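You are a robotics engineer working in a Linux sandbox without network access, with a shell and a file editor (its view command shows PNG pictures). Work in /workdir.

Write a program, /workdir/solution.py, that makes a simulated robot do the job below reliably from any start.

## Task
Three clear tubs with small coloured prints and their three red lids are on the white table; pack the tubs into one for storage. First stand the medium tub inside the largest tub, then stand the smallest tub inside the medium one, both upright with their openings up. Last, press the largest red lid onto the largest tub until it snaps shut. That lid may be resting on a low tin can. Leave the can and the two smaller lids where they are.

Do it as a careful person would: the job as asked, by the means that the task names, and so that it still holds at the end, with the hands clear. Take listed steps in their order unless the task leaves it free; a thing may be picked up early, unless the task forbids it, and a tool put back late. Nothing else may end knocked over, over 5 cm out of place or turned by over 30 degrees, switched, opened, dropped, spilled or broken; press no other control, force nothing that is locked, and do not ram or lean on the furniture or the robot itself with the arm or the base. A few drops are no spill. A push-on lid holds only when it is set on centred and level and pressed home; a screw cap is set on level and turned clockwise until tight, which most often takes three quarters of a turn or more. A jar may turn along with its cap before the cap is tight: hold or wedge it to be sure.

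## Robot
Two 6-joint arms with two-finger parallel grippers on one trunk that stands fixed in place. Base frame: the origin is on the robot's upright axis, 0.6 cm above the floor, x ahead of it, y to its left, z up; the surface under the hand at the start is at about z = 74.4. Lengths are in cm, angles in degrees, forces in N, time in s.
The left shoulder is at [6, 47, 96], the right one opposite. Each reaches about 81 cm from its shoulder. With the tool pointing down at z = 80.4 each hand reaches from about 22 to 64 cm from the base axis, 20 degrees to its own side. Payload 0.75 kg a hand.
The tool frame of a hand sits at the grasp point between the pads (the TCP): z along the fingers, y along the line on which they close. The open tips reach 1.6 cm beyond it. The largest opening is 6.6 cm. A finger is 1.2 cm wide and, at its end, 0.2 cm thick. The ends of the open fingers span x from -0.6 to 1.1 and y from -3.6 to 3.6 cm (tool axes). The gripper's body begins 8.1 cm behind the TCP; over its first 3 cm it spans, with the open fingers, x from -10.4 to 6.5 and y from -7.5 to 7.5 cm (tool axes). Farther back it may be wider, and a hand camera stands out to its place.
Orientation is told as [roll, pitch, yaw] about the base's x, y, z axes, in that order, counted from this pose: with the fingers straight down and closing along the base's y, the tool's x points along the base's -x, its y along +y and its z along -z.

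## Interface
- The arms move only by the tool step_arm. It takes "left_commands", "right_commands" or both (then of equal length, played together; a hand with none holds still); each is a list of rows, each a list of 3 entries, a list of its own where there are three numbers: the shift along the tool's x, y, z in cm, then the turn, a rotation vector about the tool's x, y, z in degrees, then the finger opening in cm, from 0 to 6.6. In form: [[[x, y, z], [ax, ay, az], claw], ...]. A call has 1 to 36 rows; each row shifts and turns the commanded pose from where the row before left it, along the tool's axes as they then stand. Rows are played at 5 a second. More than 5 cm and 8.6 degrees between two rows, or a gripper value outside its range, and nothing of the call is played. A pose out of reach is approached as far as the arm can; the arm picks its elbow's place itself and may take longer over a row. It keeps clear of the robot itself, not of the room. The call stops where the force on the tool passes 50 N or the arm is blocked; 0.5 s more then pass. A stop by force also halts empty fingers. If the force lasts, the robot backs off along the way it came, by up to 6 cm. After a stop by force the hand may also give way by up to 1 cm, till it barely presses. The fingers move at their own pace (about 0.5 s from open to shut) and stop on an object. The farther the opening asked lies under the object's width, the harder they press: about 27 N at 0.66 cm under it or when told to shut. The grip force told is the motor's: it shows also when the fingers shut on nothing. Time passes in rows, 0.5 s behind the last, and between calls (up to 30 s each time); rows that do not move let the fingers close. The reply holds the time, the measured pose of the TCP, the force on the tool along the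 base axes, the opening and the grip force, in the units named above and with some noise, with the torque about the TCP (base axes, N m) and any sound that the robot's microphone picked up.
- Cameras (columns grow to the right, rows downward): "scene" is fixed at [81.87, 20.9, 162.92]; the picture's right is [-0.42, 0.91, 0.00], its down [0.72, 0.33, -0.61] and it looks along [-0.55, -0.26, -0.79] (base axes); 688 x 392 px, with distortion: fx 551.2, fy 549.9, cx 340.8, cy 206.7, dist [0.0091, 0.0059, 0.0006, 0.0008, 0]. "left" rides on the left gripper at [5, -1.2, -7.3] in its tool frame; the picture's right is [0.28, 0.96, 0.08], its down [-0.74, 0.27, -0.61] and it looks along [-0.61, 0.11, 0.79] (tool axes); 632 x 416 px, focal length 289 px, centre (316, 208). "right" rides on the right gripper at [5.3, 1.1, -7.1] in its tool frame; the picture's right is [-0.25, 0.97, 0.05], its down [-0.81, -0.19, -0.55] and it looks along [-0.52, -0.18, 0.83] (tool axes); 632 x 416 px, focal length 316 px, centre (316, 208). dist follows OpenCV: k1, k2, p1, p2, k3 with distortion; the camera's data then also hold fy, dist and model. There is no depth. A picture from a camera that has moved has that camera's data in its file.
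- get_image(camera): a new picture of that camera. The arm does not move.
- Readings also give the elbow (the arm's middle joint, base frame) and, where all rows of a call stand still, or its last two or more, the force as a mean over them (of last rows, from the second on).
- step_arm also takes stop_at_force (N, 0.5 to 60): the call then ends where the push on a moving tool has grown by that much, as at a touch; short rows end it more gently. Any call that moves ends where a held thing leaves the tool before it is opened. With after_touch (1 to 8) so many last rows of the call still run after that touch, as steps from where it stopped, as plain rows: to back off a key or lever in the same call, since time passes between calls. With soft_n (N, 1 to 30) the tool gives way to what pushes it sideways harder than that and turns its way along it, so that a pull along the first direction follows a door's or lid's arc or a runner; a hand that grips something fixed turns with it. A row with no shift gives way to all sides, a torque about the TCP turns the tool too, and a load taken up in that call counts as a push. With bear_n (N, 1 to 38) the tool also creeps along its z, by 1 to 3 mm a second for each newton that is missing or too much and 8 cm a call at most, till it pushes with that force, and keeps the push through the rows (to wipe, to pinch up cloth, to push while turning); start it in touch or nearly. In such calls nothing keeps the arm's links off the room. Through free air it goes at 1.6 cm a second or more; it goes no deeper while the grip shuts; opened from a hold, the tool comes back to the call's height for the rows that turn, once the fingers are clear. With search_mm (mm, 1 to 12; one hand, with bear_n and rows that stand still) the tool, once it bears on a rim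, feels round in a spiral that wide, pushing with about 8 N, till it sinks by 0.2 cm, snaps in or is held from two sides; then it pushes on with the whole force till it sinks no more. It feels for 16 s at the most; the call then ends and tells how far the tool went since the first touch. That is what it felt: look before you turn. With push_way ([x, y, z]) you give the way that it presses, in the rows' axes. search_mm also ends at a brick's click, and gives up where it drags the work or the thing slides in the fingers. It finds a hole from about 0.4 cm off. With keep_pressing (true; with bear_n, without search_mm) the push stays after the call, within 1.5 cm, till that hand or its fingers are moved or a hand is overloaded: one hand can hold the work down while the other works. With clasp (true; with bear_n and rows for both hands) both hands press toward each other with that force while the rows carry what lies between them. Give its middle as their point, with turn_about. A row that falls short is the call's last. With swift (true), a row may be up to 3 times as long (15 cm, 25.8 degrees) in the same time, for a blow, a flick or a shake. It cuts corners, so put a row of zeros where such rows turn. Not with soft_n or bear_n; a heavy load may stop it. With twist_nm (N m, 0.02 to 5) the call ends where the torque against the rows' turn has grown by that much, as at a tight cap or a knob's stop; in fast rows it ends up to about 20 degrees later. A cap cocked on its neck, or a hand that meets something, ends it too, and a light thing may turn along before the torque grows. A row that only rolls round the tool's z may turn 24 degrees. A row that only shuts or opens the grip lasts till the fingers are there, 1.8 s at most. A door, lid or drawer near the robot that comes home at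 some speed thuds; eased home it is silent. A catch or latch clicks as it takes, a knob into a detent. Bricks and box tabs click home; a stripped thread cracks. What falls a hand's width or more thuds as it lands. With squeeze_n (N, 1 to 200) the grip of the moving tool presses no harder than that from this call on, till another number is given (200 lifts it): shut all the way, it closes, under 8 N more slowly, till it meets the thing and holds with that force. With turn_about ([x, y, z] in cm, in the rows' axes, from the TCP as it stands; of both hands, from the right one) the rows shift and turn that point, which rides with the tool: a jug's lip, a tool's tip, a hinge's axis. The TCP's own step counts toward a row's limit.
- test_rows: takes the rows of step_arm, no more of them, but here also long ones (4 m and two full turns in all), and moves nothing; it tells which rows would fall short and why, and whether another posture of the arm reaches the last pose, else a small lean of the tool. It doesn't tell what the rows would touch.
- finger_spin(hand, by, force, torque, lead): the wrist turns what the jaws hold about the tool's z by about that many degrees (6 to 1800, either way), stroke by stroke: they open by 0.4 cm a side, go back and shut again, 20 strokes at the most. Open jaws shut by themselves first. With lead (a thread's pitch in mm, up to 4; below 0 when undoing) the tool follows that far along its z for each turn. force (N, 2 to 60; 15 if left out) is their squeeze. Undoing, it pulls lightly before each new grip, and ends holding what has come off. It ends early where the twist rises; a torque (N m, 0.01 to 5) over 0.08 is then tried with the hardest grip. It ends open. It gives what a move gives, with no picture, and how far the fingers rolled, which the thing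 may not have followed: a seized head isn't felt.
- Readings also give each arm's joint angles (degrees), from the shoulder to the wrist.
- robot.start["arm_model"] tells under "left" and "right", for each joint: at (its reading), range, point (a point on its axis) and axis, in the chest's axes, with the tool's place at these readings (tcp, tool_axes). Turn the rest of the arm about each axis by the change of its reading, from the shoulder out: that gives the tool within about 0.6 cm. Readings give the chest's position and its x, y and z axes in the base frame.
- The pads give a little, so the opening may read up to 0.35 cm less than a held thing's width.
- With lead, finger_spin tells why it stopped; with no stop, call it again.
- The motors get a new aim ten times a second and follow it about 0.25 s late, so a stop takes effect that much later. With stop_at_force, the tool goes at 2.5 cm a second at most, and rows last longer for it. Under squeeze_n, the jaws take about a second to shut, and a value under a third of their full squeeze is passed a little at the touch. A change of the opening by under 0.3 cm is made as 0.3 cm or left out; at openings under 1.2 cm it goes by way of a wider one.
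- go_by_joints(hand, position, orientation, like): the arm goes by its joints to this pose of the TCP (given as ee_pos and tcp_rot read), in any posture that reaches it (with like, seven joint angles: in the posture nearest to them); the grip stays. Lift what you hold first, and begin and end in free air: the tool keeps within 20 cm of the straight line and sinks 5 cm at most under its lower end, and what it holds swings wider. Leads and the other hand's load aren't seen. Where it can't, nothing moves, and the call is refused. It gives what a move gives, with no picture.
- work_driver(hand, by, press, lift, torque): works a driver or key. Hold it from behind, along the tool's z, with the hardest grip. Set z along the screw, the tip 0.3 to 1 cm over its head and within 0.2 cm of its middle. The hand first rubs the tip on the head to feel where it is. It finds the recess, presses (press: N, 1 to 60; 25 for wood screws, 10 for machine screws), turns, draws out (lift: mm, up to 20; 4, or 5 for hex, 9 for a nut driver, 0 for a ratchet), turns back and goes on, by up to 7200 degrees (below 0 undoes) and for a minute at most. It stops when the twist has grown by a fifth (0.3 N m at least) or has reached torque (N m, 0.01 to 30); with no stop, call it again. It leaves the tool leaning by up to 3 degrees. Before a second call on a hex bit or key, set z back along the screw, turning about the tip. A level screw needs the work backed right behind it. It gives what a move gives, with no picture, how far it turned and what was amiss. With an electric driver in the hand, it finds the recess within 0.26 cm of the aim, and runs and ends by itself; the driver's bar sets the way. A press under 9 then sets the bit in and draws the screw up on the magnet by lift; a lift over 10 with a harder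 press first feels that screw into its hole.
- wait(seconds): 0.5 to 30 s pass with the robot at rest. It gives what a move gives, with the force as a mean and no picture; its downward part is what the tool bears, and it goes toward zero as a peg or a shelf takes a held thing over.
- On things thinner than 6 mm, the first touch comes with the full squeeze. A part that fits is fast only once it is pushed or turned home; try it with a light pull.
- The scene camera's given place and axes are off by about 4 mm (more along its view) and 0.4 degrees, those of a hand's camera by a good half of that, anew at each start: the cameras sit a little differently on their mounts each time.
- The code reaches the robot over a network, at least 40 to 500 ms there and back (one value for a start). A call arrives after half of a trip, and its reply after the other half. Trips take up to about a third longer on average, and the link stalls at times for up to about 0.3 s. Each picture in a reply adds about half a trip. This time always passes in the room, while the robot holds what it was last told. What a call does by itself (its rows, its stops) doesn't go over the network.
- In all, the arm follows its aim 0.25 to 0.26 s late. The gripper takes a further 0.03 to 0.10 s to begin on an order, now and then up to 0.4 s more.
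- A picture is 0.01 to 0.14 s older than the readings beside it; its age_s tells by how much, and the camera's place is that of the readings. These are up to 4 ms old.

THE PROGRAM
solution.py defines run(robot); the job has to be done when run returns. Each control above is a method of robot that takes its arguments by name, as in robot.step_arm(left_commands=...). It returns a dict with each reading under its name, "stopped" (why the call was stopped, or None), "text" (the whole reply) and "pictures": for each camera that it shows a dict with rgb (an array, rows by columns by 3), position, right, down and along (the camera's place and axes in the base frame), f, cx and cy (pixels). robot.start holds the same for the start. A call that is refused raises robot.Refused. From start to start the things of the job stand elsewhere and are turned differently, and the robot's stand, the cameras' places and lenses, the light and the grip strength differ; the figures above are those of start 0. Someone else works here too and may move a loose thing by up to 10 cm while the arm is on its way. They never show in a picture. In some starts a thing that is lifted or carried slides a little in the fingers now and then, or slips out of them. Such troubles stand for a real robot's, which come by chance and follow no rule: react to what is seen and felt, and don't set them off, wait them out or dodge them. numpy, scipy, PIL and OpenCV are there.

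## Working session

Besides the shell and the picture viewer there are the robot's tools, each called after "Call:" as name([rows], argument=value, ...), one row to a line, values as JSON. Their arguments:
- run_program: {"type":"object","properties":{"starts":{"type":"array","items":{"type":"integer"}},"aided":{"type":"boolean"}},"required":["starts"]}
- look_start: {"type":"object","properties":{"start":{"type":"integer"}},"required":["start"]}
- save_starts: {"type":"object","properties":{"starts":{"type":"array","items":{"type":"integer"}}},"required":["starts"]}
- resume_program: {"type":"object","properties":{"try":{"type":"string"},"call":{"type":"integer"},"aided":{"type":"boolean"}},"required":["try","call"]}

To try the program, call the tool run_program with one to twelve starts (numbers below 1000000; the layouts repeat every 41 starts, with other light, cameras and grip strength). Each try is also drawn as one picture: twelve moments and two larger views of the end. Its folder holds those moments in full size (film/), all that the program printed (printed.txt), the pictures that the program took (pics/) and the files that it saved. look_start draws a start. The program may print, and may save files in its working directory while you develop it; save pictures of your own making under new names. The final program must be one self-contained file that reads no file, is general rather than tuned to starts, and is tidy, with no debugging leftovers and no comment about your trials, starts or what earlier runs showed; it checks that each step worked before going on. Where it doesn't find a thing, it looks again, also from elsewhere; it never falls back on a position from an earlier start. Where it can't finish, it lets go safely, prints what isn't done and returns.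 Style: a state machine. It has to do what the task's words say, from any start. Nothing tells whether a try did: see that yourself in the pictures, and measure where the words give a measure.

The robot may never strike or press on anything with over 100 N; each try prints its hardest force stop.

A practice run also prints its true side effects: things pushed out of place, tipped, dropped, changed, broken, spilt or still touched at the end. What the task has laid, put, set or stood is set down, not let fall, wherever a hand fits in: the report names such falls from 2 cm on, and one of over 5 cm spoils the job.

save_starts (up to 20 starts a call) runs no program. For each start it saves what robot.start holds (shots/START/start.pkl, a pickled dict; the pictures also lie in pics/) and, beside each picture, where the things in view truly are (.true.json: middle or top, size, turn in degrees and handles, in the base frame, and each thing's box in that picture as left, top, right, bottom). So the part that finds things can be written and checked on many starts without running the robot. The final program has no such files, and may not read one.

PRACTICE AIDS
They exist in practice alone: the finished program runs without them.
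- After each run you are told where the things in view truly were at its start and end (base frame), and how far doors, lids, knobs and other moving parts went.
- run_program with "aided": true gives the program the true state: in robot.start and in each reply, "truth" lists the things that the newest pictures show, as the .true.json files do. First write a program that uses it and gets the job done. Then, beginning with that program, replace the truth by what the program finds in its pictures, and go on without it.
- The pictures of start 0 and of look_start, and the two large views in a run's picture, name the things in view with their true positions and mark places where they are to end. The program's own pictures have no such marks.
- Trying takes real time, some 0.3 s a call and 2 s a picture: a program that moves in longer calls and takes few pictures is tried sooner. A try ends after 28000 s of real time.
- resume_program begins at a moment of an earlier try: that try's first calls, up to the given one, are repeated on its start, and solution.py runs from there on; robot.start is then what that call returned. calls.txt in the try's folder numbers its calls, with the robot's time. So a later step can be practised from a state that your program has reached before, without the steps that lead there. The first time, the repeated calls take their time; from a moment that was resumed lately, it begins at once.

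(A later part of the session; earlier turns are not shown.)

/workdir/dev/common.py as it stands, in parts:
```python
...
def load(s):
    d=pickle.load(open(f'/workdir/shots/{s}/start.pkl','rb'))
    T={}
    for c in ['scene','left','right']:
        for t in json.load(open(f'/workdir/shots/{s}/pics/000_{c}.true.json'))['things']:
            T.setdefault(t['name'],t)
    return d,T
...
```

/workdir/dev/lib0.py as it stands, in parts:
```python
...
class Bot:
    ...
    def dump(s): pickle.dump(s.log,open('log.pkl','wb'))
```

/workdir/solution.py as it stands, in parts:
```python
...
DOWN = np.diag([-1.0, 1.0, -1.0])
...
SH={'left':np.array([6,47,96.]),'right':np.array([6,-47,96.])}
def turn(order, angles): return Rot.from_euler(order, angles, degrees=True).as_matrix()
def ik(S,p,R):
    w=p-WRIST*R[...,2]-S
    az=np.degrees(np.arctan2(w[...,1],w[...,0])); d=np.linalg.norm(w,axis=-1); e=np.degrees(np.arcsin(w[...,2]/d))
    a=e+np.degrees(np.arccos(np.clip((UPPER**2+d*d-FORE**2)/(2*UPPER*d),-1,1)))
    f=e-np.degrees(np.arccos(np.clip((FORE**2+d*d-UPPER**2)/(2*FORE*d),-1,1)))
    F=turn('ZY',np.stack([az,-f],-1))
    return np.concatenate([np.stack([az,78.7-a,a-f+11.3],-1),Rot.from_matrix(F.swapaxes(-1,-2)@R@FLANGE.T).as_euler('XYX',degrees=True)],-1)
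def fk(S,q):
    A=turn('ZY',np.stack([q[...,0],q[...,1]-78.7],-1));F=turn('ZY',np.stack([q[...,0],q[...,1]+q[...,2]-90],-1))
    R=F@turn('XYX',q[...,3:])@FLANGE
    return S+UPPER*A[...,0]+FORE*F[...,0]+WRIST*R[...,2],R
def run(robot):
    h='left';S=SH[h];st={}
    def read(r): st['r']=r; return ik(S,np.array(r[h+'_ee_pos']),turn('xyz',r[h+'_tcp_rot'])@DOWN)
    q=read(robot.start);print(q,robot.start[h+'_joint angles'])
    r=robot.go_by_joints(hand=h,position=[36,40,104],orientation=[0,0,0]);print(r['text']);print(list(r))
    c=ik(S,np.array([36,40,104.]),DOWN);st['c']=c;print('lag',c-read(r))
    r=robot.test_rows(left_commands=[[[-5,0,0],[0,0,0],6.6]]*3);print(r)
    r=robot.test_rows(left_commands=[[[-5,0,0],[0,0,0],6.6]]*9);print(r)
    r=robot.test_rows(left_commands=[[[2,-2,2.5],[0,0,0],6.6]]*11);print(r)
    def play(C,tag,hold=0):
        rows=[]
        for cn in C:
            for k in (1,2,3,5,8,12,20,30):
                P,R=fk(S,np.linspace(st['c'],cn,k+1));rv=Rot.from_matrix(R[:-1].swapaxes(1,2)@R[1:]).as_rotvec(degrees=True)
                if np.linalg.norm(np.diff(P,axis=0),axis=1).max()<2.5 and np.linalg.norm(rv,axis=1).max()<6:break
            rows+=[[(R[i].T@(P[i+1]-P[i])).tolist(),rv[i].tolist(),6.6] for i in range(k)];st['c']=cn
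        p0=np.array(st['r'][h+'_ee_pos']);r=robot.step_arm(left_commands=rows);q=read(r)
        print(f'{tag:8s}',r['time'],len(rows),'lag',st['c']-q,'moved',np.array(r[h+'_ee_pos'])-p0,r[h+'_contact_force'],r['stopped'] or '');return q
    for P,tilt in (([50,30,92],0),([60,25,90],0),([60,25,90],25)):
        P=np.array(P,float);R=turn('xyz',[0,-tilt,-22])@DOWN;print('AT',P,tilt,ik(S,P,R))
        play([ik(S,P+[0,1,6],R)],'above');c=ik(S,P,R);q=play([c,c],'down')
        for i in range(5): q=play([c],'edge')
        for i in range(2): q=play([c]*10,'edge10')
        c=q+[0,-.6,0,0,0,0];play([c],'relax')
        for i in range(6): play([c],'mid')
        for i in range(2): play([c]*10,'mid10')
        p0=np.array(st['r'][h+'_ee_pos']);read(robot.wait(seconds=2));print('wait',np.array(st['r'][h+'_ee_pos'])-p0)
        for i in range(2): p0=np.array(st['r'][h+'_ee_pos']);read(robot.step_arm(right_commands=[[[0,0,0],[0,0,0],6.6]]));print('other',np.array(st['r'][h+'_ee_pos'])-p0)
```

Call:
run_program(starts=[2])

```text
start 2: the program ran to its end; ended at 83 s after 67 calls; force stops 0; side effects: none; picture: runs/011_start2/film.png
truly, at the start (base frame, cm): medium printed tub middle [58.2, -21.9, 77.8], turned 113.0 degrees; tub large top [55.3, 1.8, 75.3], turned -117.0 degrees; small printed tub middle [43.0, -11.1, 77.2], turned 163.0 degrees; tub medium top [58.2, -21.9, 75.3], turned 113.0 degrees; large printed tub middle [55.3, 1.8, 78.4], turned -117.0 degrees; large lid middle [53.0, 21.8, 79.0], turned -42.0 degrees; can of tuna middle [53.0, 21.8, 76.9], turned -42.0 degrees
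truly, at the end (base frame, cm): medium printed tub middle [58.2, -21.9, 77.8], turned 113.0 degrees; tub large top [55.3, 1.8, 75.3], turned -117.0 degrees; small printed tub middle [43.0, -11.1, 77.2], turned 163.0 degrees; tub medium top [58.2, -21.9, 75.3], turned 113.0 degrees; large printed tub middle [55.3, 1.8, 78.4], turned -117.0 degrees; large lid middle [53.0, 21.8, 79.0], turned -42.0 degrees; can of tuna middle [53.0, 21.8, 76.9], turned -42.0 degrees; washing-up liquid pump middle [80.3, 12.1, 92.9], slid to -0.0 (shut 0.0, open 1.3); washing-up liquid middle [81.1, 11.2, 82.4], turned -140.0 degrees; small lid middle [70.1, 0.8, 75.5], turned -60.0 degrees; kitchen scale tare button middle [30.5, 45.2, 76.9], slid to -0.0 (shut 0.0, open 0.2); kitchen scale middle [34.8, 54.5, 75.9], turned -57.0 degrees
truly, parts that move: kitchen scale tare button slides from 0 (shut) to 2 (open) mm: -0 at the start, -0 to -0 on the way, -0 at the end; washing-up liquid pump slides from 0 (shut) to 13 (open) mm: -0 at the start, -0 to -0 on the way, -0 at the end
0.84  0.1 ] moved [0. 0. 0.] [16.8, -6.9, 5.0] 
mid      45.1 1 lag [ 0.   -0.34 -1.78 -0.1   0.92  0.09] moved [-0.01  0.01  0.  ] [17.1, -6.8, 4.0] 
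mid      45.9 1 lag [ 0.   -0.34 -1.78 -0.1   0.92  0.09] moved [0. 0. 0.] [15.3, -6.8, 2.9] 
mid      46.6 1 lag [ 0.   -0.34 -1.78 -0.1   0.92  0.09] moved [0. 0. 0.] [16.4, -7.1, 3.7] 
mid      47.4 1 lag [ 0.   -0.34 -1.78 -0.1   0.92  0.09] moved [0. 0. 0.] [15.9, -6.3, 4.7] 
mid10    50.0 10 lag [ 0.   -0.34 -1.78 -0.1   0.92  0.09] moved [0. 0. 0.] [16.8, -6.8, 4.3] 
mid10    52.6 10 lag [ 0.   -0.34 -1.78 -0.1   0.92  0.09] moved [0. 0. 0.] [16.4, -6.3, 4.3] 
wait [0. 0. 0.]
other [0. 0. 0.]
other [0. 0. 0.]
AT [60. 25. 90.] 25 [-22.19  33.27  75.58   0.11  46.15  -0.26]
above    58.3 5 lag [ 0.18 -3.14  0.71 -0.02 -0.77  0.17] moved [0.44 0.33 7.09] [23.6, -10.2, 0.6] 
down     59.6 4 lag [-0.25 -0.27  0.15  0.28 -0.48 -0.42] moved [ 0.06 -0.63 -3.43] [3.8, -1.3, 6.7] 
edge     60.4 1 lag [-0.25 -0.27  0.15  0.28 -0.48 -0.42] moved [0. 0. 0.] [4.4, -0.6, 6.3] 
edge     61.2 1 lag [-0.25 -0.27  0.15  0.28 -0.48 -0.42] moved [0. 0. 0.] [3.1, -0.6, 6.6] 
edge     62.0 1 lag [-0.25 -0.27  0.15  0.28 -0.48 -0.42] moved [0. 0. 0.] [4.1, -1.7, 6.7] 
edge     62.8 1 lag [-0.25 -0.27  0.15  0.28 -0.48 -0.42] moved [0. 0. 0.] [4.9, -1.6, 5.5] 
edge     63.5 1 lag [-0.25 -0.27  0.15  0.28 -0.48 -0.42] moved [0. 0. 0.] [4.7, -0.4, 5.8] 
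edge10   66.1 10 lag [-0.25 -0.27  0.15  0.28 -0.48 -0.42] moved [0. 0. 0.] [6.1, -0.5, 5.0] 
edge10   68.7 10 lag [-0.25 -0.27  0.15  0.28 -0.48 -0.42] moved [0. 0. 0.] [4.2, -1.6, 6.2] 
relax    69.5 1 lag [ 0.   -0.56 -0.08 -0.   -0.06  0.  ] moved [-0.05  0.02 -0.02] [-3.8, 0.9, 2.2] 
mid      70.2 1 lag [-0.01 -0.56 -0.08  0.06 -0.26 -0.14] moved [-0.06  0.02 -0.03] [-6.2, 1.9, 1.0] 
mid      71.0 1 lag [ 0.   -0.56 -0.08 -0.   -0.26  0.01] moved [0. 0. 0.] [-7.1, 2.8, 1.5] 
mid      71.8 1 lag [ 0.   -0.56 -0.08 -0.   -0.26  0.01] moved [0. 0. 0.] [-6.2, 1.6, 0.7] 
mid      72.6 1 lag [ 0.   -0.56 -0.08 -0.   -0.26  0.01] moved [0. 0. 0.] [-7.2, 2.7, 1.4] 
mid      73.3 1 lag [ 0.   -0.56 -0.08 -0.   -0.26  0.01] moved [0. 0. 0.] [-6.2, 1.7, 1.5] 
mid      74.1 1 lag [ 0.   -0.56 -0.08 -0.   -0.26  0.01] moved [0. 0. 0.] [-6.9, 2.8, 0.4] 
mid10    76.7 10 lag [ 0.   -0.56 -0.08 -0.   -0.26  0.01] moved [0. 0. 0.] [-6.3, 1.8, 0.8] 
mid10    79.3 10 lag [ 0.   -0.56 -0.08 -0.   -0.26  0.01] moved [0. 0. 0.] [-6.2, 2.6, 0.9] 
wait [0. 0. 0.]
other [0. 0. 0.]
other [0. 0. 0.]
```

```bash
cd /workdir; head -80 runs/011_start2/printed.txt | cut -c1-900
```

```text
[-60.06  14.14  67.02   0.05  99.72 -60.04] [60.1, 14.2, 0.0, 66.9, 0.0, 99.7, 60.0]
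time: 1.7
left_ee_pos: [36.21, 39.79, 103.13]
left_tcp_rot: [0.5, 1.5, 0.0]
left_contact_force: [15.0, -5.4, 5.4]
left_moment: [0.11, 0.27, 0.04]
left_width: 6.59
left_gripper_force: 0.0
left_joint angles: [13.5, -7.8, 0.0, 104.4, -0.2, 85.0, 13.5]
left_elbow: [7.8, 46.6, 126.49]
right_ee_pos: [26.39, -11.8, 108.47]
right_tcp_rot: [-0.5, 0.5, 0.0]
right_contact_force: [-1.9, -2.0, -2.6]
right_moment: [0.22, -0.19, -0.07]
right_width: 6.59
right_gripper_force: 0.1
right_joint angles: [59.8, 10.2, 0.0, 72.1, 0.2, 98.4, 59.8]
right_elbow: [11.59, -37.31, 124.5]
chest position: [0.02, 0.0, 95.99]
chest axes: [[1.0, 0.0, 0.0], [0.0, 1.0, 0.0], [0.0, 0.0, 1.0]]
['stopped', 'text', 'time', 'left_ee_pos', 'left_tcp_rot', 'left_contact_force', 'left_moment', 'left_width', 'left_gripper_force', 'left_joint angles', 'left_elbow', 'right_ee_pos', 'right_tcp_rot', 'right_contact_force', 'right_moment', 'right_width', 'right_gripper_force', 'right_joint angles', 'right_elbow', 'chest position', 'chest axes', 'pictures']
lag [ 0.38 -1.66  0.05 -0.14  0.03  0.38]
{'stopped': None, 'text': 'every row is in reach', 'every row is in reach': '', 'pictures': {}}
{'stopped': None, 'text': 'left hand would fall short: row 5, 6, 7, 8, 9 (row 5: the arm is stretched; short by 1.6 cm and 0.0 degrees; no clear posture reaches the last pose from here)', 'left hand would fall short': 'row 5, 6, 7, 8, 9 (row 5: the arm is stretched; short by 1.6 cm and 0.0 degrees; no clear posture reaches the last pose from here)', 'pictures': {}}
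{'stopped': None, 'text': "left hand would fall short: row 9, 10, 11 (row 9: the arm would meet the robot's body; short by 2.2 cm and 0.0 degrees; no clear posture reaches the last pose from here)", 'left hand would fall short': "row 9, 10, 11 (row 9: the arm would meet the robot's body; short by 2.2 cm and 0.0 degrees; no clear posture reaches the last pose from here)", 'pictures': {}}
AT [50. 30. 92.] 0 [-21.12  25.65  80.77   0.    73.59   0.88]
above    4.1 8 lag [-0.31  0.39 -2.08 -0.03  0.69  0.3 ] moved [13.28 -8.33 -5.89] [-17.9, 7.8, -3.2] 
down     5.4 4 lag [-0.3   0.01 -0.31 -0.    0.2  -0.3 ] moved [ 0.52 -1.2  -5.39] [3.6, 0.2, 6.0] 
edge     6.2 1 lag [-0.3   0.01 -0.31 -0.    0.2  -0.3 ] moved [0. 0. 0.] [4.3, -1.5, 7.1] 
edge     7.0 1 lag [-0.3   0.01 -0.31 -0.    0.2  -0.3 ] moved [0. 0. 0.] [3.6, -1.4, 7.1] 
edge     7.8 1 lag [-0.29  0.03 -0.34 -0.    0.22 -0.29] moved [-0.01  0.    0.  ] [3.8, -0.1, 6.2] 
edge     8.5 1 lag [-0.29  0.03 -0.34 -0.    0.22 -0.29] moved [0. 0. 0.] [3.2, 0.0, 7.0] 
edge     9.3 1 lag [-0.29  0.03 -0.34 -0.    0.22 -0.29] moved [0. 0. 0.] [3.4, -0.8, 6.4] 
edge10   11.9 10 lag [-0.29  0.02 -0.35 -0.    0.23 -0.29] moved [ 0.    0.   -0.01] [3.9, 0.4, 6.4] 
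edge10   14.5 10 lag [-0.29  0.02 -0.35 -0.    0.23 -0.29] moved [0. 0. 0.] [2.6, -0.7, 6.2] 
relax    15.2 1 lag [-0.01 -0.62  0.04 -0.   -0.21 -0.01] moved [-0.05  0.03  0.  ] [-7.7, 2.3, 0.6] 
mid      16.0 1 lag [-0.01 -0.61  0.01 -0.   -0.2  -0.01] moved [-0.01  0.    0.  ] [-7.2, 1.7, 2.0] 
mid      16.8 1 lag [-0.01 -0.61  0.01 -0.   -0.2  -0.01] moved [0. 0. 0.] [-7.9, 1.9, 1.5] 
mid      17.6 1 lag [-0.01 -0.61  0.01 -0.   -0.2  -0.01] moved [0. 0. 0.] [-7.0, 2.4, 1.6] 
mid      18.4 1 lag [-0.01 -0.61  0.01 -0.   -0.2  -0.01] moved [0. 0. 0.] [-7.7, 2.0, 0.9] 
mid      19.1 1 lag [-0.01 -0.61  0.01 -0.   -0.2  -0.01] moved [0. 0. 0.] [-7.5, 2.1, 1.5] 
mid      19.9 1 lag [-0.01 -0.61  0.01 -0.   -0.2  -0.01] moved [0. 0. 0.] [-6.8, 2.5, 0.4] 
mid10    22.5 10 lag [-0.01 -0.61  0.01 -0.   -0.2  -0.01] moved [0. 0. 0.] [-6.6, 2.1, 0.9] 
mid10    25.1 10 lag [-0.02 -0.6  -0.   -0.   -0.2  -0.02] moved [0.   0.01 0.  ] [-7.7, 2.1, 1.4] 
wait [0. 0. 0.]
other [0. 0. 0.]
other [0. 0. 0.]
AT [60. 25. 90.] 0 [-22.17  56.98  27.94   0.    95.08  -0.17]
above    31.4 8 lag [-0.16  2.88 -7.87  0.08  3.69 -0.14] moved [ 9.27 -3.85  2.88] [-19.2, 8.5, -2.8] 
down     32.7 4 lag [-0.28 -3.43  0.39  0.09 -0.25 -0.27] moved [ 0.49 -1.06 -8.  ] [37.0, -15.0, -0.6] 
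edge     33.5 1 lag [-0.27 -3.09 -0.25  0.09  0.14 -0.36] moved [-0.02  0.    0.02] [37.6, -14.0, -0.4] 
edge     34.3 1 lag [-0.27 -3.09 -0.25  0.09  0.14 -0.36] moved [0. 0. 0.] [37.8, -15.0, -1.1] 
edge     35.1 1 lag [-0.27 -3.09 -0.25  0.09  0.14 -0.36] moved [0. 0. 0.] [37.7, -14.2, -0.6] 
edge     35.9 1 lag [-0.27 -3.09 -0.25  0.09  0.14 -0.36] moved [0. 0. 0.] [37.2, -15.3, -1.1] 
edge     36.6 1 lag [-0.27 -3.09 -0.25  0.09  0.14 -0.36] moved [0. 0. 0.] [38.2, -14.7, -1.1] 
edge10   39.2 10 lag [-0.27 -3.09 -0.25  0.09  0.14 -0.36] moved [0. 0. 0.] [37.9, -14.6, -0.2] 
edge10   41.8 10 lag [-0.27 -3.09 -0.25  0.09  0.14 -0.36] moved [0. 0. 0.] [37.8, -14.6, 0.5] 
relax    42.8 2 lag [ 0.   -0.27 -1.82 -0.1   0.99  0.09] moved [-0.19  0.11 -0.6 ] [15.7, -5.7, 4.8] 
mid      43.5 1 lag [ 0.01 -0.42 -1.62 -0.1   0.84  0.1 ] moved [-0.01  0.   -0.05] [17.3, -6.3, 4.3] 
mid      44.3 1 lag [ 0.01 -0.42 -1.62 -0.1   0.84  0.1 ] moved [0. 0. 0.] [16.8, -6.9, 5.0] 
mid      45.1 1 lag [ 0.   -0.34 -1.78 -0.1   0.92  0.09] moved [-0.01  0.01  0.  ] [17.1, -6.8, 4.0] 
mid      45.9 1 lag [ 0.   -0.34 -1.78 -0.1   0.92  0.09] moved [0. 0. 0.] [15.3, -6.8, 2.9] 
mid      46.6 1 lag [ 0.   -0.34 -1.78 -0.1   0.92  0.09] moved [0. 0. 0.] [16.4, -7.1, 3.7] 
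mid      47.4 1 lag [ 0.   -0.34 -1.78 -0.1   0.92  0.09] moved [0. 0. 0.] [15.9, -6.3, 4.7] 
mid10    50.0 10 lag [ 0.   -0.34 -1.78 -0.1   0.92  0.09] moved [0. 0. 0.] [16.8, -6.8, 4.3] 
mid10    52.6 10 lag [ 0.   -0.34 -1.78 -0.1   0.92  0.09] moved [0. 0. 0.] [16.4, -6.3, 4.3] 
wait [0. 0. 0.]
other [0. 0. 0.]
other [0. 0. 0.]
AT [60. 25. 90.] 25 [-22.19  33.27  75.58   0.11  46.15  -0.26]
above    58.3 5 lag [ 0.18 -3.14  0.71 -0.02 -0.77  0.17] moved [0.44 0.33 7.09] [23.6, -10.2, 0.6] 
down     59.6 4 lag [-0.25 -0.27  0.15  0.28 -0.48 -0.42] moved [ 0.06 -0.63 -3.43] [3.8, -1.3, 6.7] 
edge     60.4 1 lag [-0.25 -0.27  0.15  0.28 -0.48 -0.42] moved [0. 0. 0.] [4.4, -0.6, 6.3] 
edge     61.2 1 lag [-0.25 -0.27  0.15  0.28 -0.48 -0.42] moved [0. 0. 0.] [3.1, -0.6, 6.6] 
edge     62.0 1 lag [-0.25 -0.27  0.15  0.28 -0.48 -0.42] moved [0. 0. 0.] [4.1, -1.7, 6.7] 
edge     62.8 1 lag [-0.25 -0.27  0.15  0.28 -0.48 -0.42] moved [0. 0. 0.] [4.9, -1.6, 5.5] 
edge     63.5 1 lag [-0.25 -0.27  0.15  0.28 -0.48 -0.42] moved [0. 0. 0.] [4.7, -0.4, 5.8] 
edge10   66.1 10 lag [-0.25 -0.27  0.15  0.28 -0.48 -0.42] moved [0. 0. 0.] [6.1, -0.5, 5.0] 
edge10   68.7 10 lag [-0.25 -0.27  0.15  0.28 -0.48 -0.42] moved [0. 0. 0.] [4.2, -1.6, 6.2] 
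relax    69.5 1 lag [ 0.   -0.56 -0.08 -0.   -0.06  0.  ] moved [-0.05  0.02 -0.02] [-3.8, 0.9, 2.2] 
```

```bash
cd /workdir; python3 - <<'E'
s=open('solution.py').read()
a=s.index("    r=robot.test_rows(left_commands=[[[-5,0,0],[0,0,0],6.6]]*3)");b=s.index("    def play(")
s=s[:a]+s[b:]
a=s.index("    for P,tilt in")
s=s[:a].replace("print(r['text']);print(list(r))","").replace("'moved',","'q',q,'moved',").replace("q=read(r)\n        print","q=read(r);LOG.append((tag,st['c'].copy(),q,r))\n        print").replace("def run(","LOG=[]\ndef run(")+'''    P=np.array([58,25,88.]);R=turn('xyz',[0,-5,-22])@DOWN
    play([ik(S,P+[0,1,6],R)],'above');c=ik(S,P,R);q=play([c,c],'down')
    for j,d,n in ((0,.05,16),(1,.15,14),(2,.15,16),(4,.1,12)):
        for sg in (1,-1):
            for i in range(n*(2 if j==1 and sg<0 else 1)):
                c=c.copy();c[j]+=sg*d;q=play([c],f'j{j} {sg}')
    pickle.dump(LOG,open('log.pkl','wb'))
'''
open('solution.py','w').write(s)
E
```

```text
(no output)
```

Call:
run_program(starts=[2], aided=true)

```text
start 2: the program ran to its end; ended at 108 s after 133 calls; force stops 0; side effects: none; picture: runs/012_start2/film.png
truly, at the start (base frame, cm): medium printed tub middle [58.2, -21.9, 77.8], turned 113.0 degrees; tub large top [55.3, 1.8, 75.3], turned -117.0 degrees; small printed tub middle [43.0, -11.1, 77.2], turned 163.0 degrees; tub medium top [58.2, -21.9, 75.3], turned 113.0 degrees; large printed tub middle [55.3, 1.8, 78.4], turned -117.0 degrees; large lid middle [53.0, 21.8, 79.0], turned -42.0 degrees; can of tuna middle [53.0, 21.8, 76.9], turned -42.0 degrees
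truly, at the end (base frame, cm): medium printed tub middle [58.2, -21.9, 77.8], turned 113.0 degrees; tub large top [55.3, 1.8, 75.3], turned -117.0 degrees; small printed tub middle [43.0, -11.1, 77.2], turned 163.0 degrees; tub medium top [58.2, -21.9, 75.3], turned 113.0 degrees; large printed tub middle [55.3, 1.8, 78.4], turned -117.0 degrees; large lid middle [53.0, 21.8, 79.0], turned -42.0 degrees; can of tuna middle [53.0, 21.8, 76.9], turned -42.0 degrees; washing-up liquid pump middle [80.3, 12.1, 92.9], slid to -0.0 (shut 0.0, open 1.3); washing-up liquid middle [81.1, 11.2, 82.4], turned -140.0 degrees; small lid middle [70.1, 0.8, 75.5], turned -60.0 degrees; kitchen scale tare button middle [30.5, 45.2, 76.9], slid to -0.0 (shut 0.0, open 0.2); kitchen scale middle [34.8, 54.5, 75.9], turned -57.0 degrees
truly, parts that move: kitchen scale tare button slides from 0 (shut) to 2 (open) mm: -0 at the start, -0 to -0 on the way, -0 at the end; washing-up liquid pump slides from 0 (shut) to 13 (open) mm: -0 at the start, -0 to -0 on the way, -0 at the end
  0.05] [6.0, -1.8, -5.9] 
j4 1     95.5 1 lag [-0.   -2.67 -0.52 -0.29  0.18  0.27] q [-22.96  44.76  56.75   0.38  75.19  -1.25] moved [-0.01 -0.01  0.  ] [10.7, -3.4, -5.7] 
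j4 1     96.3 1 lag [-0.   -2.67 -0.52 -0.29  0.28  0.27] q [-22.96  44.76  56.75   0.38  75.19  -1.25] moved [0. 0. 0.] [10.7, -4.6, -6.1] 
j4 1     97.1 1 lag [-0.05 -2.66 -0.61 -0.17 -0.14  0.2 ] q [-22.91  44.75  56.84   0.26  75.71  -1.18] moved [-0.2   0.09 -0.05] [-2.6, 1.9, -8.4] 
j4 1     97.8 1 lag [-0.05 -2.66 -0.61 -0.17 -0.04  0.2 ] q [-22.91  44.75  56.84   0.26  75.71  -1.18] moved [0. 0. 0.] [-1.7, 1.5, -9.0] 
j4 1     98.6 1 lag [-0.05 -2.66 -0.61 -0.17  0.06  0.2 ] q [-22.91  44.75  56.84   0.26  75.71  -1.18] moved [0. 0. 0.] [-3.5, 0.9, -7.6] 
j4 -1    99.4 1 lag [-0.05 -2.66 -0.61 -0.17 -0.04  0.2 ] q [-22.91  44.75  56.84   0.26  75.71  -1.18] moved [0. 0. 0.] [-2.4, 1.2, -7.4] 
j4 -1    100.2 1 lag [-0.05 -2.66 -0.61 -0.17 -0.14  0.2 ] q [-22.91  44.75  56.84   0.26  75.71  -1.18] moved [0. 0. 0.] [-2.9, 1.4, -7.1] 
j4 -1    101.0 1 lag [-0.03 -2.67 -0.46 -0.18 -0.28  0.22] q [-22.94  44.76  56.69   0.26  75.75  -1.2 ] moved [ 0.04 -0.04  0.07] [-6.3, 2.0, -7.3] 
j4 -1    101.7 1 lag [-0.03 -2.66 -0.45 -0.18 -0.39  0.22] q [-22.94  44.76  56.68   0.26  75.77  -1.2 ] moved [0.   0.   0.01] [-6.2, 2.9, -7.7] 
j4 -1    102.5 1 lag [-0.02 -2.63 -0.48 -0.19  0.01  0.23] q [-22.95  44.73  56.71   0.28  75.26  -1.21] moved [ 0.15 -0.07  0.02] [14.6, -6.0, -4.0] 
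j4 -1    103.3 1 lag [-0.   -2.56 -0.63 -0.19  0.08  0.25] q [-22.96  44.65  56.86   0.28  75.09  -1.23] moved [ 0.   -0.01  0.  ] [14.5, -6.5, -2.5] 
j4 -1    104.1 1 lag [-0.   -2.56 -0.63 -0.19 -0.02  0.25] q [-22.96  44.65  56.86   0.28  75.09  -1.23] moved [0. 0. 0.] [-0.8, 0.9, -6.7] 
j4 -1    104.8 1 lag [-0.   -2.56 -0.63 -0.19 -0.12  0.25] q [-22.96  44.65  56.86   0.28  75.09  -1.23] moved [0. 0. 0.] [-5.1, 2.8, -7.8] 
j4 -1    105.6 1 lag [-0.   -2.56 -0.63 -0.19 -0.22  0.25] q [-22.96  44.65  56.86   0.28  75.09  -1.23] moved [0. 0. 0.] [-5.4, 1.9, -8.3] 
j4 -1    106.4 1 lag [-0.02 -2.59 -0.37 -0.19 -0.44  0.23] q [-22.94  44.69  56.61   0.28  75.21  -1.21] moved [ 0.07 -0.01  0.1 ] [-5.9, 2.4, -8.7] 
j4 -1    107.2 1 lag [-0.02 -2.59 -0.17 -0.19 -0.64  0.23] q [-22.94  44.68  56.41   0.28  75.32  -1.21] moved [ 0.05 -0.02  0.11] [2.0, -0.7, -4.6] 
j4 -1    108.0 1 lag [-0.02 -2.55 -0.23 -0.2  -0.63  0.23] q [-22.94  44.64  56.46   0.28  75.2   -1.21] moved [ 0.02 -0.01  0.01] [5.6, -1.8, -3.4]
```

```bash
cd /workdir; cat > dev/b2.py <<'E'
import sys,glob; sys.path.insert(0,'/workdir')
from solution import *
L=pickle.load(open(sorted(glob.glob('/workdir/runs/*/log.pkl'))[-1],'rb'));S=SH['left']
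def jac(q):
    p,R=fk(S,q);P,RR=fk(S,q+np.eye(6)*1e-3);return np.c_[(P-p)/100,Rot.from_matrix(RR@R.T).as_rotvec()].T/np.radians(1e-3)
pq=L[0][2]
for t,c,q,r in L:
    tau=-jac(q).T@np.r_[r['left_contact_force'],r['left_moment']]
    print(f'{t:6s}',' '.join('%5.2f'%x for x in (c-q)[[0,1,2,3,4]]),'|',' '.join('%5.2f'%x if abs(x)>.015 else '    .' for x in (q-pq)[[0,1,2,3,4]]),'|',' '.join('%4.1f'%x for x in tau[[0,1,2,4]]));pq=q
E
python3 dev/b2.py
```

```text
above  -0.17  0.01 -1.35 -0.02  0.44 |     .     .     .     .     . | -0.8 -3.1 -7.5 -5.7
down   -0.18 -0.11 -0.35  0.01  0.06 | -0.96  2.91  5.43  0.05 -8.84 | -0.7  3.3  2.7  0.8
j0 1   -0.13 -0.12 -0.37  0.01  0.09 |     .     .  0.02     . -0.03 |  0.1  3.1  2.0  0.3
j0 1   -0.08 -0.12 -0.37  0.01  0.09 |     .     .     .     .     . | -0.1  2.8  1.8  0.2
j0 1   -0.03 -0.12 -0.37  0.01  0.09 |     .     .     .     .     . | -0.1  2.6  1.5  0.1
j0 1    0.02 -0.12 -0.37  0.01  0.09 |     .     .     .     .     . | -0.5  2.9  1.7  0.1
j0 1    0.06 -0.17 -0.47  0.02  0.14 |     .  0.05  0.10     . -0.05 | -0.0  1.2 -0.3 -0.9
j0 1    0.11 -0.17 -0.47  0.02  0.14 |     .     .     .     .     . | -0.2  1.2 -0.6 -1.1
j0 1    0.14 -0.34 -0.31  0.02  0.05 |  0.02  0.17 -0.16     .  0.09 |  0.4  1.1 -1.3 -1.7
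j0 1    0.18 -0.34 -0.35  0.02  0.09 |     .     .  0.04     . -0.04 |  0.1  0.2 -2.3 -2.2
j0 1    0.16 -0.27 -0.55 -0.09  0.22 |  0.07 -0.06  0.20  0.11 -0.13 |  0.1 -0.4 -3.2 -2.6
j0 1    0.21 -0.27 -0.55 -0.09  0.22 |     .     .     .     .     . |  0.4 -1.0 -3.4 -2.6
j0 1    0.23 -0.27 -0.56 -0.09  0.23 |  0.03     .     .     .     . | -0.2 -1.1 -3.8 -2.9
j0 1    0.26 -0.27 -0.55 -0.09  0.22 |  0.02     .     .     .     . | -0.3 -1.0 -3.6 -2.7
j0 1    0.27 -0.24 -0.56 -0.09  0.21 |  0.04 -0.03     .     .  0.02 | -0.2 -0.5 -3.3 -2.7
j0 1    0.29 -0.25 -0.55 -0.09  0.20 |  0.02     .     .     .     . | -0.1 -0.4 -3.5 -2.9
j0 1    0.29 -0.40 -0.29 -0.09 -0.01 |  0.05  0.15 -0.26     .  0.21 |  0.1 -0.8 -3.4 -2.6
j0 1    0.16 -0.47 -0.17 -0.09 -0.06 |  0.18  0.07 -0.12     .  0.04 |  0.4  0.6 -0.9 -1.1
j0 -1   0.11 -0.47 -0.17 -0.09 -0.06 |     .     .     .     .     . |  0.5  0.8 -1.0 -1.3
j0 -1   0.06 -0.47 -0.17 -0.09 -0.06 |     .     .     .     .     . | -0.2 -0.7 -3.4 -2.7
j0 -1   0.01 -0.47 -0.17 -0.09 -0.06 |     .     .     .     .     . | -0.2 -1.1 -3.6 -2.7
j0 -1  -0.04 -0.47 -0.17 -0.09 -0.06 |     .     .     .     .     . | -0.6 -1.1 -3.6 -2.7
j0 -1  -0.08 -0.48 -0.16 -0.09 -0.06 |     .     . -0.02     .     . | -0.4  0.8 -1.0 -1.2
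j0 -1  -0.13 -0.48 -0.16 -0.09 -0.06 |     .     .     .     .     . | -0.7  0.7 -1.2 -1.4
j0 -1  -0.13 -0.47 -0.17 -0.09 -0.06 | -0.05     .  0.02     .     . | -0.5  2.6  2.0  0.5
j0 -1  -0.08 -0.42 -0.23 -0.10 -0.05 | -0.10 -0.05  0.06     .     . | -0.5 -0.7 -3.8 -3.0
j0 -1  -0.06 -0.40 -0.33 -0.11  0.02 | -0.07 -0.02  0.10     . -0.08 | -0.5  0.4 -2.1 -2.1
j0 -1  -0.11 -0.40 -0.33 -0.11  0.02 |     .     .     .     .     . | -0.4  0.4 -2.1 -2.2
j0 -1  -0.16 -0.40 -0.33 -0.11  0.02 |     .     .     .     .     . |  0.1  0.5 -1.9 -2.0
j0 -1  -0.14 -0.54 -0.30 -0.09 -0.36 | -0.07  0.14 -0.03 -0.02  0.39 |  0.0 -3.5 -7.7 -5.4
j0 -1  -0.18 -0.55 -0.28 -0.09 -0.37 |     .     . -0.02     .     . |  0.1 -3.5 -7.6 -5.2
j0 -1  -0.23 -0.55 -0.28 -0.09 -0.37 |     .     .     .     .     . | -0.5 -3.1 -7.3 -5.2
j0 -1  -0.20 -0.66 -0.16 -0.09 -0.38 | -0.08  0.12 -0.12     .     . | -0.7 -2.6 -7.1 -5.2
j0 -1  -0.20 -0.67 -0.16 -0.08 -0.38 | -0.05     .     .     .     . | -0.4 -1.5 -4.3 -3.2
j1 1   -0.09 -0.52 -0.15 -0.08 -0.38 | -0.11     .     .     .     . |  0.1  0.0 -2.1 -2.2
j1 1   -0.08 -0.43 -0.10 -0.09 -0.08 |     .  0.06 -0.05     . -0.30 |  0.1  3.7  3.7  1.5
j1 1   -0.11 -0.22 -0.33  0.01  0.30 |  0.03 -0.06  0.23 -0.10 -0.38 | -0.3  3.4  3.1  1.1
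j1 1   -0.08 -0.32 -0.42 -0.08 -0.06 | -0.03  0.25  0.09  0.09  0.36 | -0.6 -1.5 -5.0 -3.8
j1 1   -0.05 -0.40 -0.36 -0.08 -0.09 | -0.03  0.23 -0.06     .  0.02 | -0.5  1.1 -0.0 -0.7
j1 1   -0.04 -0.22 -0.42 -0.08  0.04 |     . -0.03  0.06     . -0.13 | -0.4  1.7 -0.1 -1.1
j1 1   -0.07 -0.34 -0.32  0.03  0.10 |  0.03  0.26 -0.11 -0.11 -0.06 | -0.2 -0.5 -2.5 -1.9
j1 1   -0.05 -0.16 -0.49  0.02  0.26 | -0.02 -0.02  0.18     . -0.16 |  0.5  0.3 -1.8 -1.9
j1 1   -0.09 -0.44 -0.43  0.04  0.11 |  0.04  0.42 -0.07     .  0.15 |  0.0 -1.7 -5.1 -3.8
j1 1   -0.04 -0.44 -0.57  0.04 -0.09 | -0.05  0.15  0.14     .  0.20 | -0.7 -2.1 -6.1 -4.7
j1 1   -0.06 -0.47 -0.49  0.05 -0.09 |     .  0.18 -0.08     .     . |  0.0 -2.2 -6.4 -5.1
j1 1   -0.06 -0.39 -0.37  0.04  0.16 |     .  0.07 -0.12     . -0.25 |  0.2  1.4 -0.6 -1.4
j1 1   -0.07 -0.42 -0.48  0.15  0.16 |     .  0.18  0.11 -0.11     . |  0.3 -1.3 -5.2 -4.1
j1 1   -0.04 -0.43 -0.39  0.15  0.02 | -0.02  0.16 -0.09     .  0.13 |  0.4  0.8 -1.0 -1.5
j1 -1  -0.04 -0.57 -0.46  0.15  0.09 |     .     .  0.07     . -0.06 |  0.0 -2.9 -7.4 -5.3
j1 -1  -0.05 -0.81 -0.14  0.15 -0.25 |     .  0.09 -0.32     .  0.34 | -0.1 -1.8 -4.9 -3.7
j1 -1  -0.06 -0.98 -0.11  0.15 -0.26 |     .     . -0.03     .     . | -0.2 -3.3 -7.0 -4.8
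j1 -1  -0.08 -1.06 -0.17  0.15 -0.26 |  0.02 -0.06  0.06     .     . | -0.0 -2.8 -6.7 -4.7
j1 -1  -0.04 -1.31 -0.18 -0.06  0.04 | -0.04  0.10     .  0.21 -0.31 | -0.5  2.5  4.6  2.9
j1 -1  -0.05 -1.43 -0.43 -0.06  0.25 |     . -0.04  0.24     . -0.21 | -0.7  0.5  1.8  1.5
j1 -1  -0.06 -1.54 -0.46 -0.06  0.04 |     . -0.04  0.03     .  0.21 |  0.1 -2.6 -3.3 -1.6
j1 -1  -0.05 -1.71 -0.24 -0.05 -0.35 |     .  0.02 -0.22     .  0.40 | -0.6 -3.4 -5.6 -3.4
j1 -1  -0.05 -1.86 -0.24 -0.05 -0.35 |     .     .     .     .     . | -0.3 -2.3 -2.9 -1.7
j1 -1  -0.06 -1.99 -0.33 -0.06  0.11 |     . -0.02  0.08     . -0.47 |  0.1  1.6  4.9  3.7
j1 -1  -0.06 -2.14 -0.33 -0.06  0.11 |     .     .     .     .     . | -0.6 -1.7  0.1  0.9
j1 -1  -0.03 -2.28 -0.16 -0.06 -0.26 | -0.03     . -0.16     .  0.37 |  0.1 -4.4 -4.9 -2.2
j1 -1  -0.06 -2.43  0.10 -0.05 -0.62 |  0.03     . -0.27     .  0.36 | -0.1 -4.0 -4.7 -2.3
j1 -1  -0.04 -2.61  0.02 -0.07 -0.02 | -0.02  0.03  0.08     . -0.61 |  0.2 -0.1  3.9  3.8
j1 -1  -0.05 -2.67 -0.21 -0.06 -0.07 |     . -0.09  0.23     .  0.05 |  0.4 -1.7  1.3  2.2
j1 -1  -0.03 -2.88 -0.06 -0.06 -0.46 | -0.02  0.06 -0.15     .  0.40 | -0.4 -1.6  2.2  2.8
j1 -1  -0.02 -2.88 -0.21 -0.06 -0.06 |     . -0.14  0.14     . -0.40 | -0.2 -1.0  3.1  3.4
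j1 -1  -0.02 -3.00 -0.30 -0.06 -0.20 |     . -0.03  0.09     .  0.14 | -0.3 -2.1  1.6  2.7
j1 -1  -0.03 -2.79 -0.24 -0.07  0.08 |     . -0.36 -0.06     . -0.28 |  0.2  1.7  7.5  6.0
j1 -1  -0.03 -2.91 -0.20 -0.07  0.01 |     . -0.03 -0.04     .  0.07 |  0.3  1.7  7.5  6.0
j1 -1  -0.02 -3.05 -0.20 -0.07 -0.11 | -0.02     .     .     .  0.11 | -0.3 -2.8  0.2  1.7
j1 -1  -0.02 -3.15 -0.23 -0.07 -0.12 |     . -0.05  0.04     .     . | -0.2 -1.3  2.9  3.4
j1 -1  -0.02 -3.10 -0.20 -0.07 -0.35 |     . -0.20 -0.03     .  0.23 | -0.2 -0.8  3.9  3.9
j1 -1  -0.02 -2.94 -0.22 -0.08 -0.14 |     . -0.30  0.02     . -0.22 |  0.2 -2.8  0.5  2.0
j1 -1  -0.03 -3.01 -0.24 -0.08 -0.10 |     . -0.08  0.02     . -0.04 | -0.1 -1.3  2.7  3.3
j1 -1  -0.03 -3.20 -0.15 -0.08 -0.36 |     .  0.03 -0.09     .  0.26 | -0.1 -3.2 -0.1  1.7
j1 -1  -0.02 -2.97 -0.16 -0.09 -0.23 | -0.02 -0.38     .     . -0.13 |  0.4  0.6  5.6  4.8
j1 -1  -0.02 -3.12 -0.16 -0.09 -0.23 |     .     .     .     .     . | -0.1 -2.7  0.7  2.2
j2 1   -0.03 -3.04 -0.06 -0.09 -0.15 |  0.02 -0.08  0.05     . -0.07 | -0.2 -0.9  3.3  3.6
j2 1   -0.01 -2.84 -0.11 -0.10 -0.05 | -0.02 -0.20  0.20     . -0.10 |  0.2  2.4  8.0  6.2
j2 1   -0.00 -2.72 -0.42 -0.10  0.29 |     . -0.12  0.46     . -0.34 | -0.1  1.4  7.4  6.1
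j2 1   -0.07 -2.69 -0.37  0.02  0.06 |  0.07 -0.03  0.10 -0.11  0.23 | -0.1 -1.7  2.0  2.8
j2 1   -0.07 -2.72 -0.16  0.02 -0.07 |     .  0.03 -0.06     .  0.13 | -0.2  1.1  5.6  4.5
j2 1   -0.04 -2.70 -0.44  0.02  0.23 | -0.03 -0.02  0.43     . -0.31 |  0.1  2.0  7.6  6.0
j2 1   -0.02 -2.66 -0.35  0.03 -0.14 | -0.02 -0.04  0.06     .  0.38 |  0.1 -3.7 -2.3 -0.2
j2 1   -0.02 -2.66 -0.20  0.03 -0.14 |     .     .     .     .     . |  0.1 -0.5  3.0  2.9
j2 1   -0.04 -2.72 -0.29  0.03  0.16 |  0.02  0.06  0.24     . -0.30 |  0.1  2.4  7.8  5.9
j2 1   -0.02 -2.71 -0.18  0.03  0.18 |     .     .  0.03     . -0.03 | -0.0  1.4  6.6  5.6
j2 1   -0.02 -2.74 -0.04  0.03  0.13 |     .  0.03  0.02     .  0.05 | -0.4  1.5  7.3  6.0
j2 1   -0.01 -2.61 -0.37  0.03  0.29 |     . -0.12  0.48     . -0.16 | -0.1  1.9  7.5  5.8
j2 1   -0.03 -2.67 -0.22  0.14  0.24 |  0.02  0.05     . -0.11  0.05 |  0.4  1.4  5.9  4.9
j2 1   -0.06 -2.75 -0.00  0.14  0.16 |  0.03  0.09 -0.07     .  0.08 | -0.1  1.8  7.2  5.8
j2 1   -0.03 -2.71  0.05  0.05 -0.38 | -0.03 -0.04  0.10  0.09  0.54 | -0.2 -3.8 -2.7 -0.5
j2 1   -0.03 -2.71  0.20  0.05 -0.38 |     .     .     .     .     . | -0.4  1.2  5.3  4.2
j2 -1  -0.02 -2.70  0.02  0.05 -0.47 |     . -0.02  0.03     .  0.09 | -0.3 -3.7 -3.2 -1.0
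j2 -1  -0.02 -2.70 -0.10  0.05 -0.20 |     .     . -0.03     . -0.27 |  0.3  0.3  3.8  3.2
j2 -1  -0.02 -2.70 -0.25  0.05 -0.20 |     .     .     .     .     . | -0.2 -2.4 -0.3  1.0
j2 -1  -0.03 -2.69 -0.42  0.05 -0.20 |     .     .  0.02     .     . |  0.2 -2.1  0.7  1.5
j2 -1  -0.03 -2.69 -0.57  0.05 -0.20 |     .     .     .     .     . |  0.2 -1.5  1.1  1.6
j2 -1  -0.01 -2.70 -0.35  0.04 -0.35 | -0.02     . -0.37     .  0.16 | -0.0 -3.2 -1.8 -0.1
j2 -1  -0.03 -2.69 -0.38  0.04 -0.28 |     .     . -0.12     . -0.08 | -0.4 -4.7 -4.1 -1.5
j2 -1  -0.01 -2.71 -0.25  0.03 -0.45 |     .  0.02 -0.29     .  0.17 | -0.3 -4.2 -3.1 -0.8
j2 -1  -0.01 -2.71 -0.40  0.03 -0.45 |     .     .     .     .     . |  0.1 -3.3 -2.0 -0.3
j2 -1  -0.03 -2.62 -0.61  0.03 -0.28 |  0.02 -0.09  0.06     . -0.17 | -0.1 -4.6 -4.1 -1.4
j2 -1  -0.04 -2.63 -0.55  0.02  0.12 |     .     . -0.21     . -0.40 | -0.4 -0.0  3.9  3.4
j2 -1  -0.04 -2.63 -0.70  0.02  0.12 |     .     .     .     .     . |  0.1 -1.5  2.1  2.7
j2 -1  -0.04 -2.59 -0.91  0.02  0.15 |     . -0.03  0.06     . -0.03 | -0.4 -4.5 -3.3 -0.7
j2 -1  -0.05 -2.72 -0.32  0.02 -0.36 |     .  0.13 -0.74     .  0.51 | -0.2 -5.1 -3.8 -0.9
j2 -1  -0.05 -2.65 -0.58  0.02 -0.22 |     . -0.07  0.11     . -0.14 |  0.1 -4.2 -2.8 -0.5
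j2 -1  -0.05 -2.65 -0.73  0.02 -0.22 |     .     .     .     .     . | -0.6 -3.8 -2.6 -0.5
j4 1   -0.05 -2.68 -0.59  0.02 -0.23 |     .  0.04 -0.15     .  0.11 |  0.1 -4.3 -3.3 -0.8
j4 1   -0.05 -2.68 -0.59  0.02 -0.13 |     .     .     .     .     . |  0.1 -4.4 -3.2 -0.7
j4 1   -0.05 -2.71 -0.54  0.02 -0.05 |     .  0.02 -0.04     .  0.02 | -0.4 -2.2  0.7  1.7
j4 1   -0.05 -2.71 -0.54  0.02  0.05 |     .     .     .     .     . | -0.4 -2.0  1.3  2.1
j4 1   -0.05 -2.71 -0.54  0.02  0.15 |     .     .     .     .     . |  0.0 -0.8  3.3  3.3
j4 1   -0.05 -2.71 -0.54  0.02  0.25 |     .     .     .     .     . | -0.4 -0.4  3.5  3.3
j4 1   -0.05 -2.68 -0.50 -0.19  0.07 |     . -0.03 -0.05  0.20  0.28 | -0.4 -2.4  0.1  1.5
j4 1   -0.00 -2.67 -0.52 -0.29  0.18 | -0.05     .  0.02  0.11     . | -0.5 -2.0  1.4  2.4
j4 1   -0.00 -2.67 -0.52 -0.29  0.28 |     .     .     .     .     . |  0.0 -2.2  1.4  2.5
j4 1   -0.05 -2.66 -0.61 -0.17 -0.14 |  0.05     .  0.09 -0.12  0.51 | -0.4 -4.6 -3.0 -0.4
j4 1   -0.05 -2.66 -0.61 -0.17 -0.04 |     .     .     .     .     . | -0.4 -4.9 -3.0 -0.2
j4 1   -0.05 -2.66 -0.61 -0.17  0.06 |     .     .     .     .     . |  0.3 -4.2 -2.9 -0.4
j4 -1  -0.05 -2.66 -0.61 -0.17 -0.04 |     .     .     .     .     . | -0.1 -4.0 -2.6 -0.3
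j4 -1  -0.05 -2.66 -0.61 -0.17 -0.14 |     .     .     .     .     . | -0.0 -3.9 -2.7 -0.4
j4 -1  -0.03 -2.67 -0.46 -0.18 -0.28 | -0.02     . -0.15     .  0.04 |  0.3 -4.3 -3.6 -1.1
j4 -1  -0.03 -2.66 -0.45 -0.18 -0.39 |     .     .     .     .     . | -0.1 -4.6 -3.8 -1.1
j4 -1  -0.02 -2.63 -0.48 -0.19  0.01 |     . -0.03  0.03     . -0.50 | -0.1 -1.1  2.6  2.8
j4 -1  -0.00 -2.56 -0.63 -0.19  0.08 |     . -0.08  0.15     . -0.17 |  0.2 -0.3  3.0  2.8
j4 -1  -0.00 -2.56 -0.63 -0.19 -0.02 |     .     .     .     .     . | -0.2 -3.8 -2.3 -0.3
j4 -1  -0.00 -2.56 -0.63 -0.19 -0.12 |     .     .     .     .     . | -0.3 -4.6 -3.6 -1.0
j4 -1  -0.00 -2.56 -0.63 -0.19 -0.22 |     .     .     .     .     . |  0.2 -4.8 -3.7 -0.9
j4 -1  -0.02 -2.59 -0.37 -0.19 -0.44 |  0.02  0.04 -0.26     .  0.12 |  0.1 -5.1 -4.0 -1.1
j4 -1  -0.02 -2.59 -0.17 -0.19 -0.64 |     .     . -0.20     .  0.10 | -0.1 -2.6 -1.1  0.2
j4 -1  -0.02 -2.55 -0.23 -0.20 -0.63 |     . -0.04  0.05     . -0.12 | -0.3 -1.7  0.1  0.8
```

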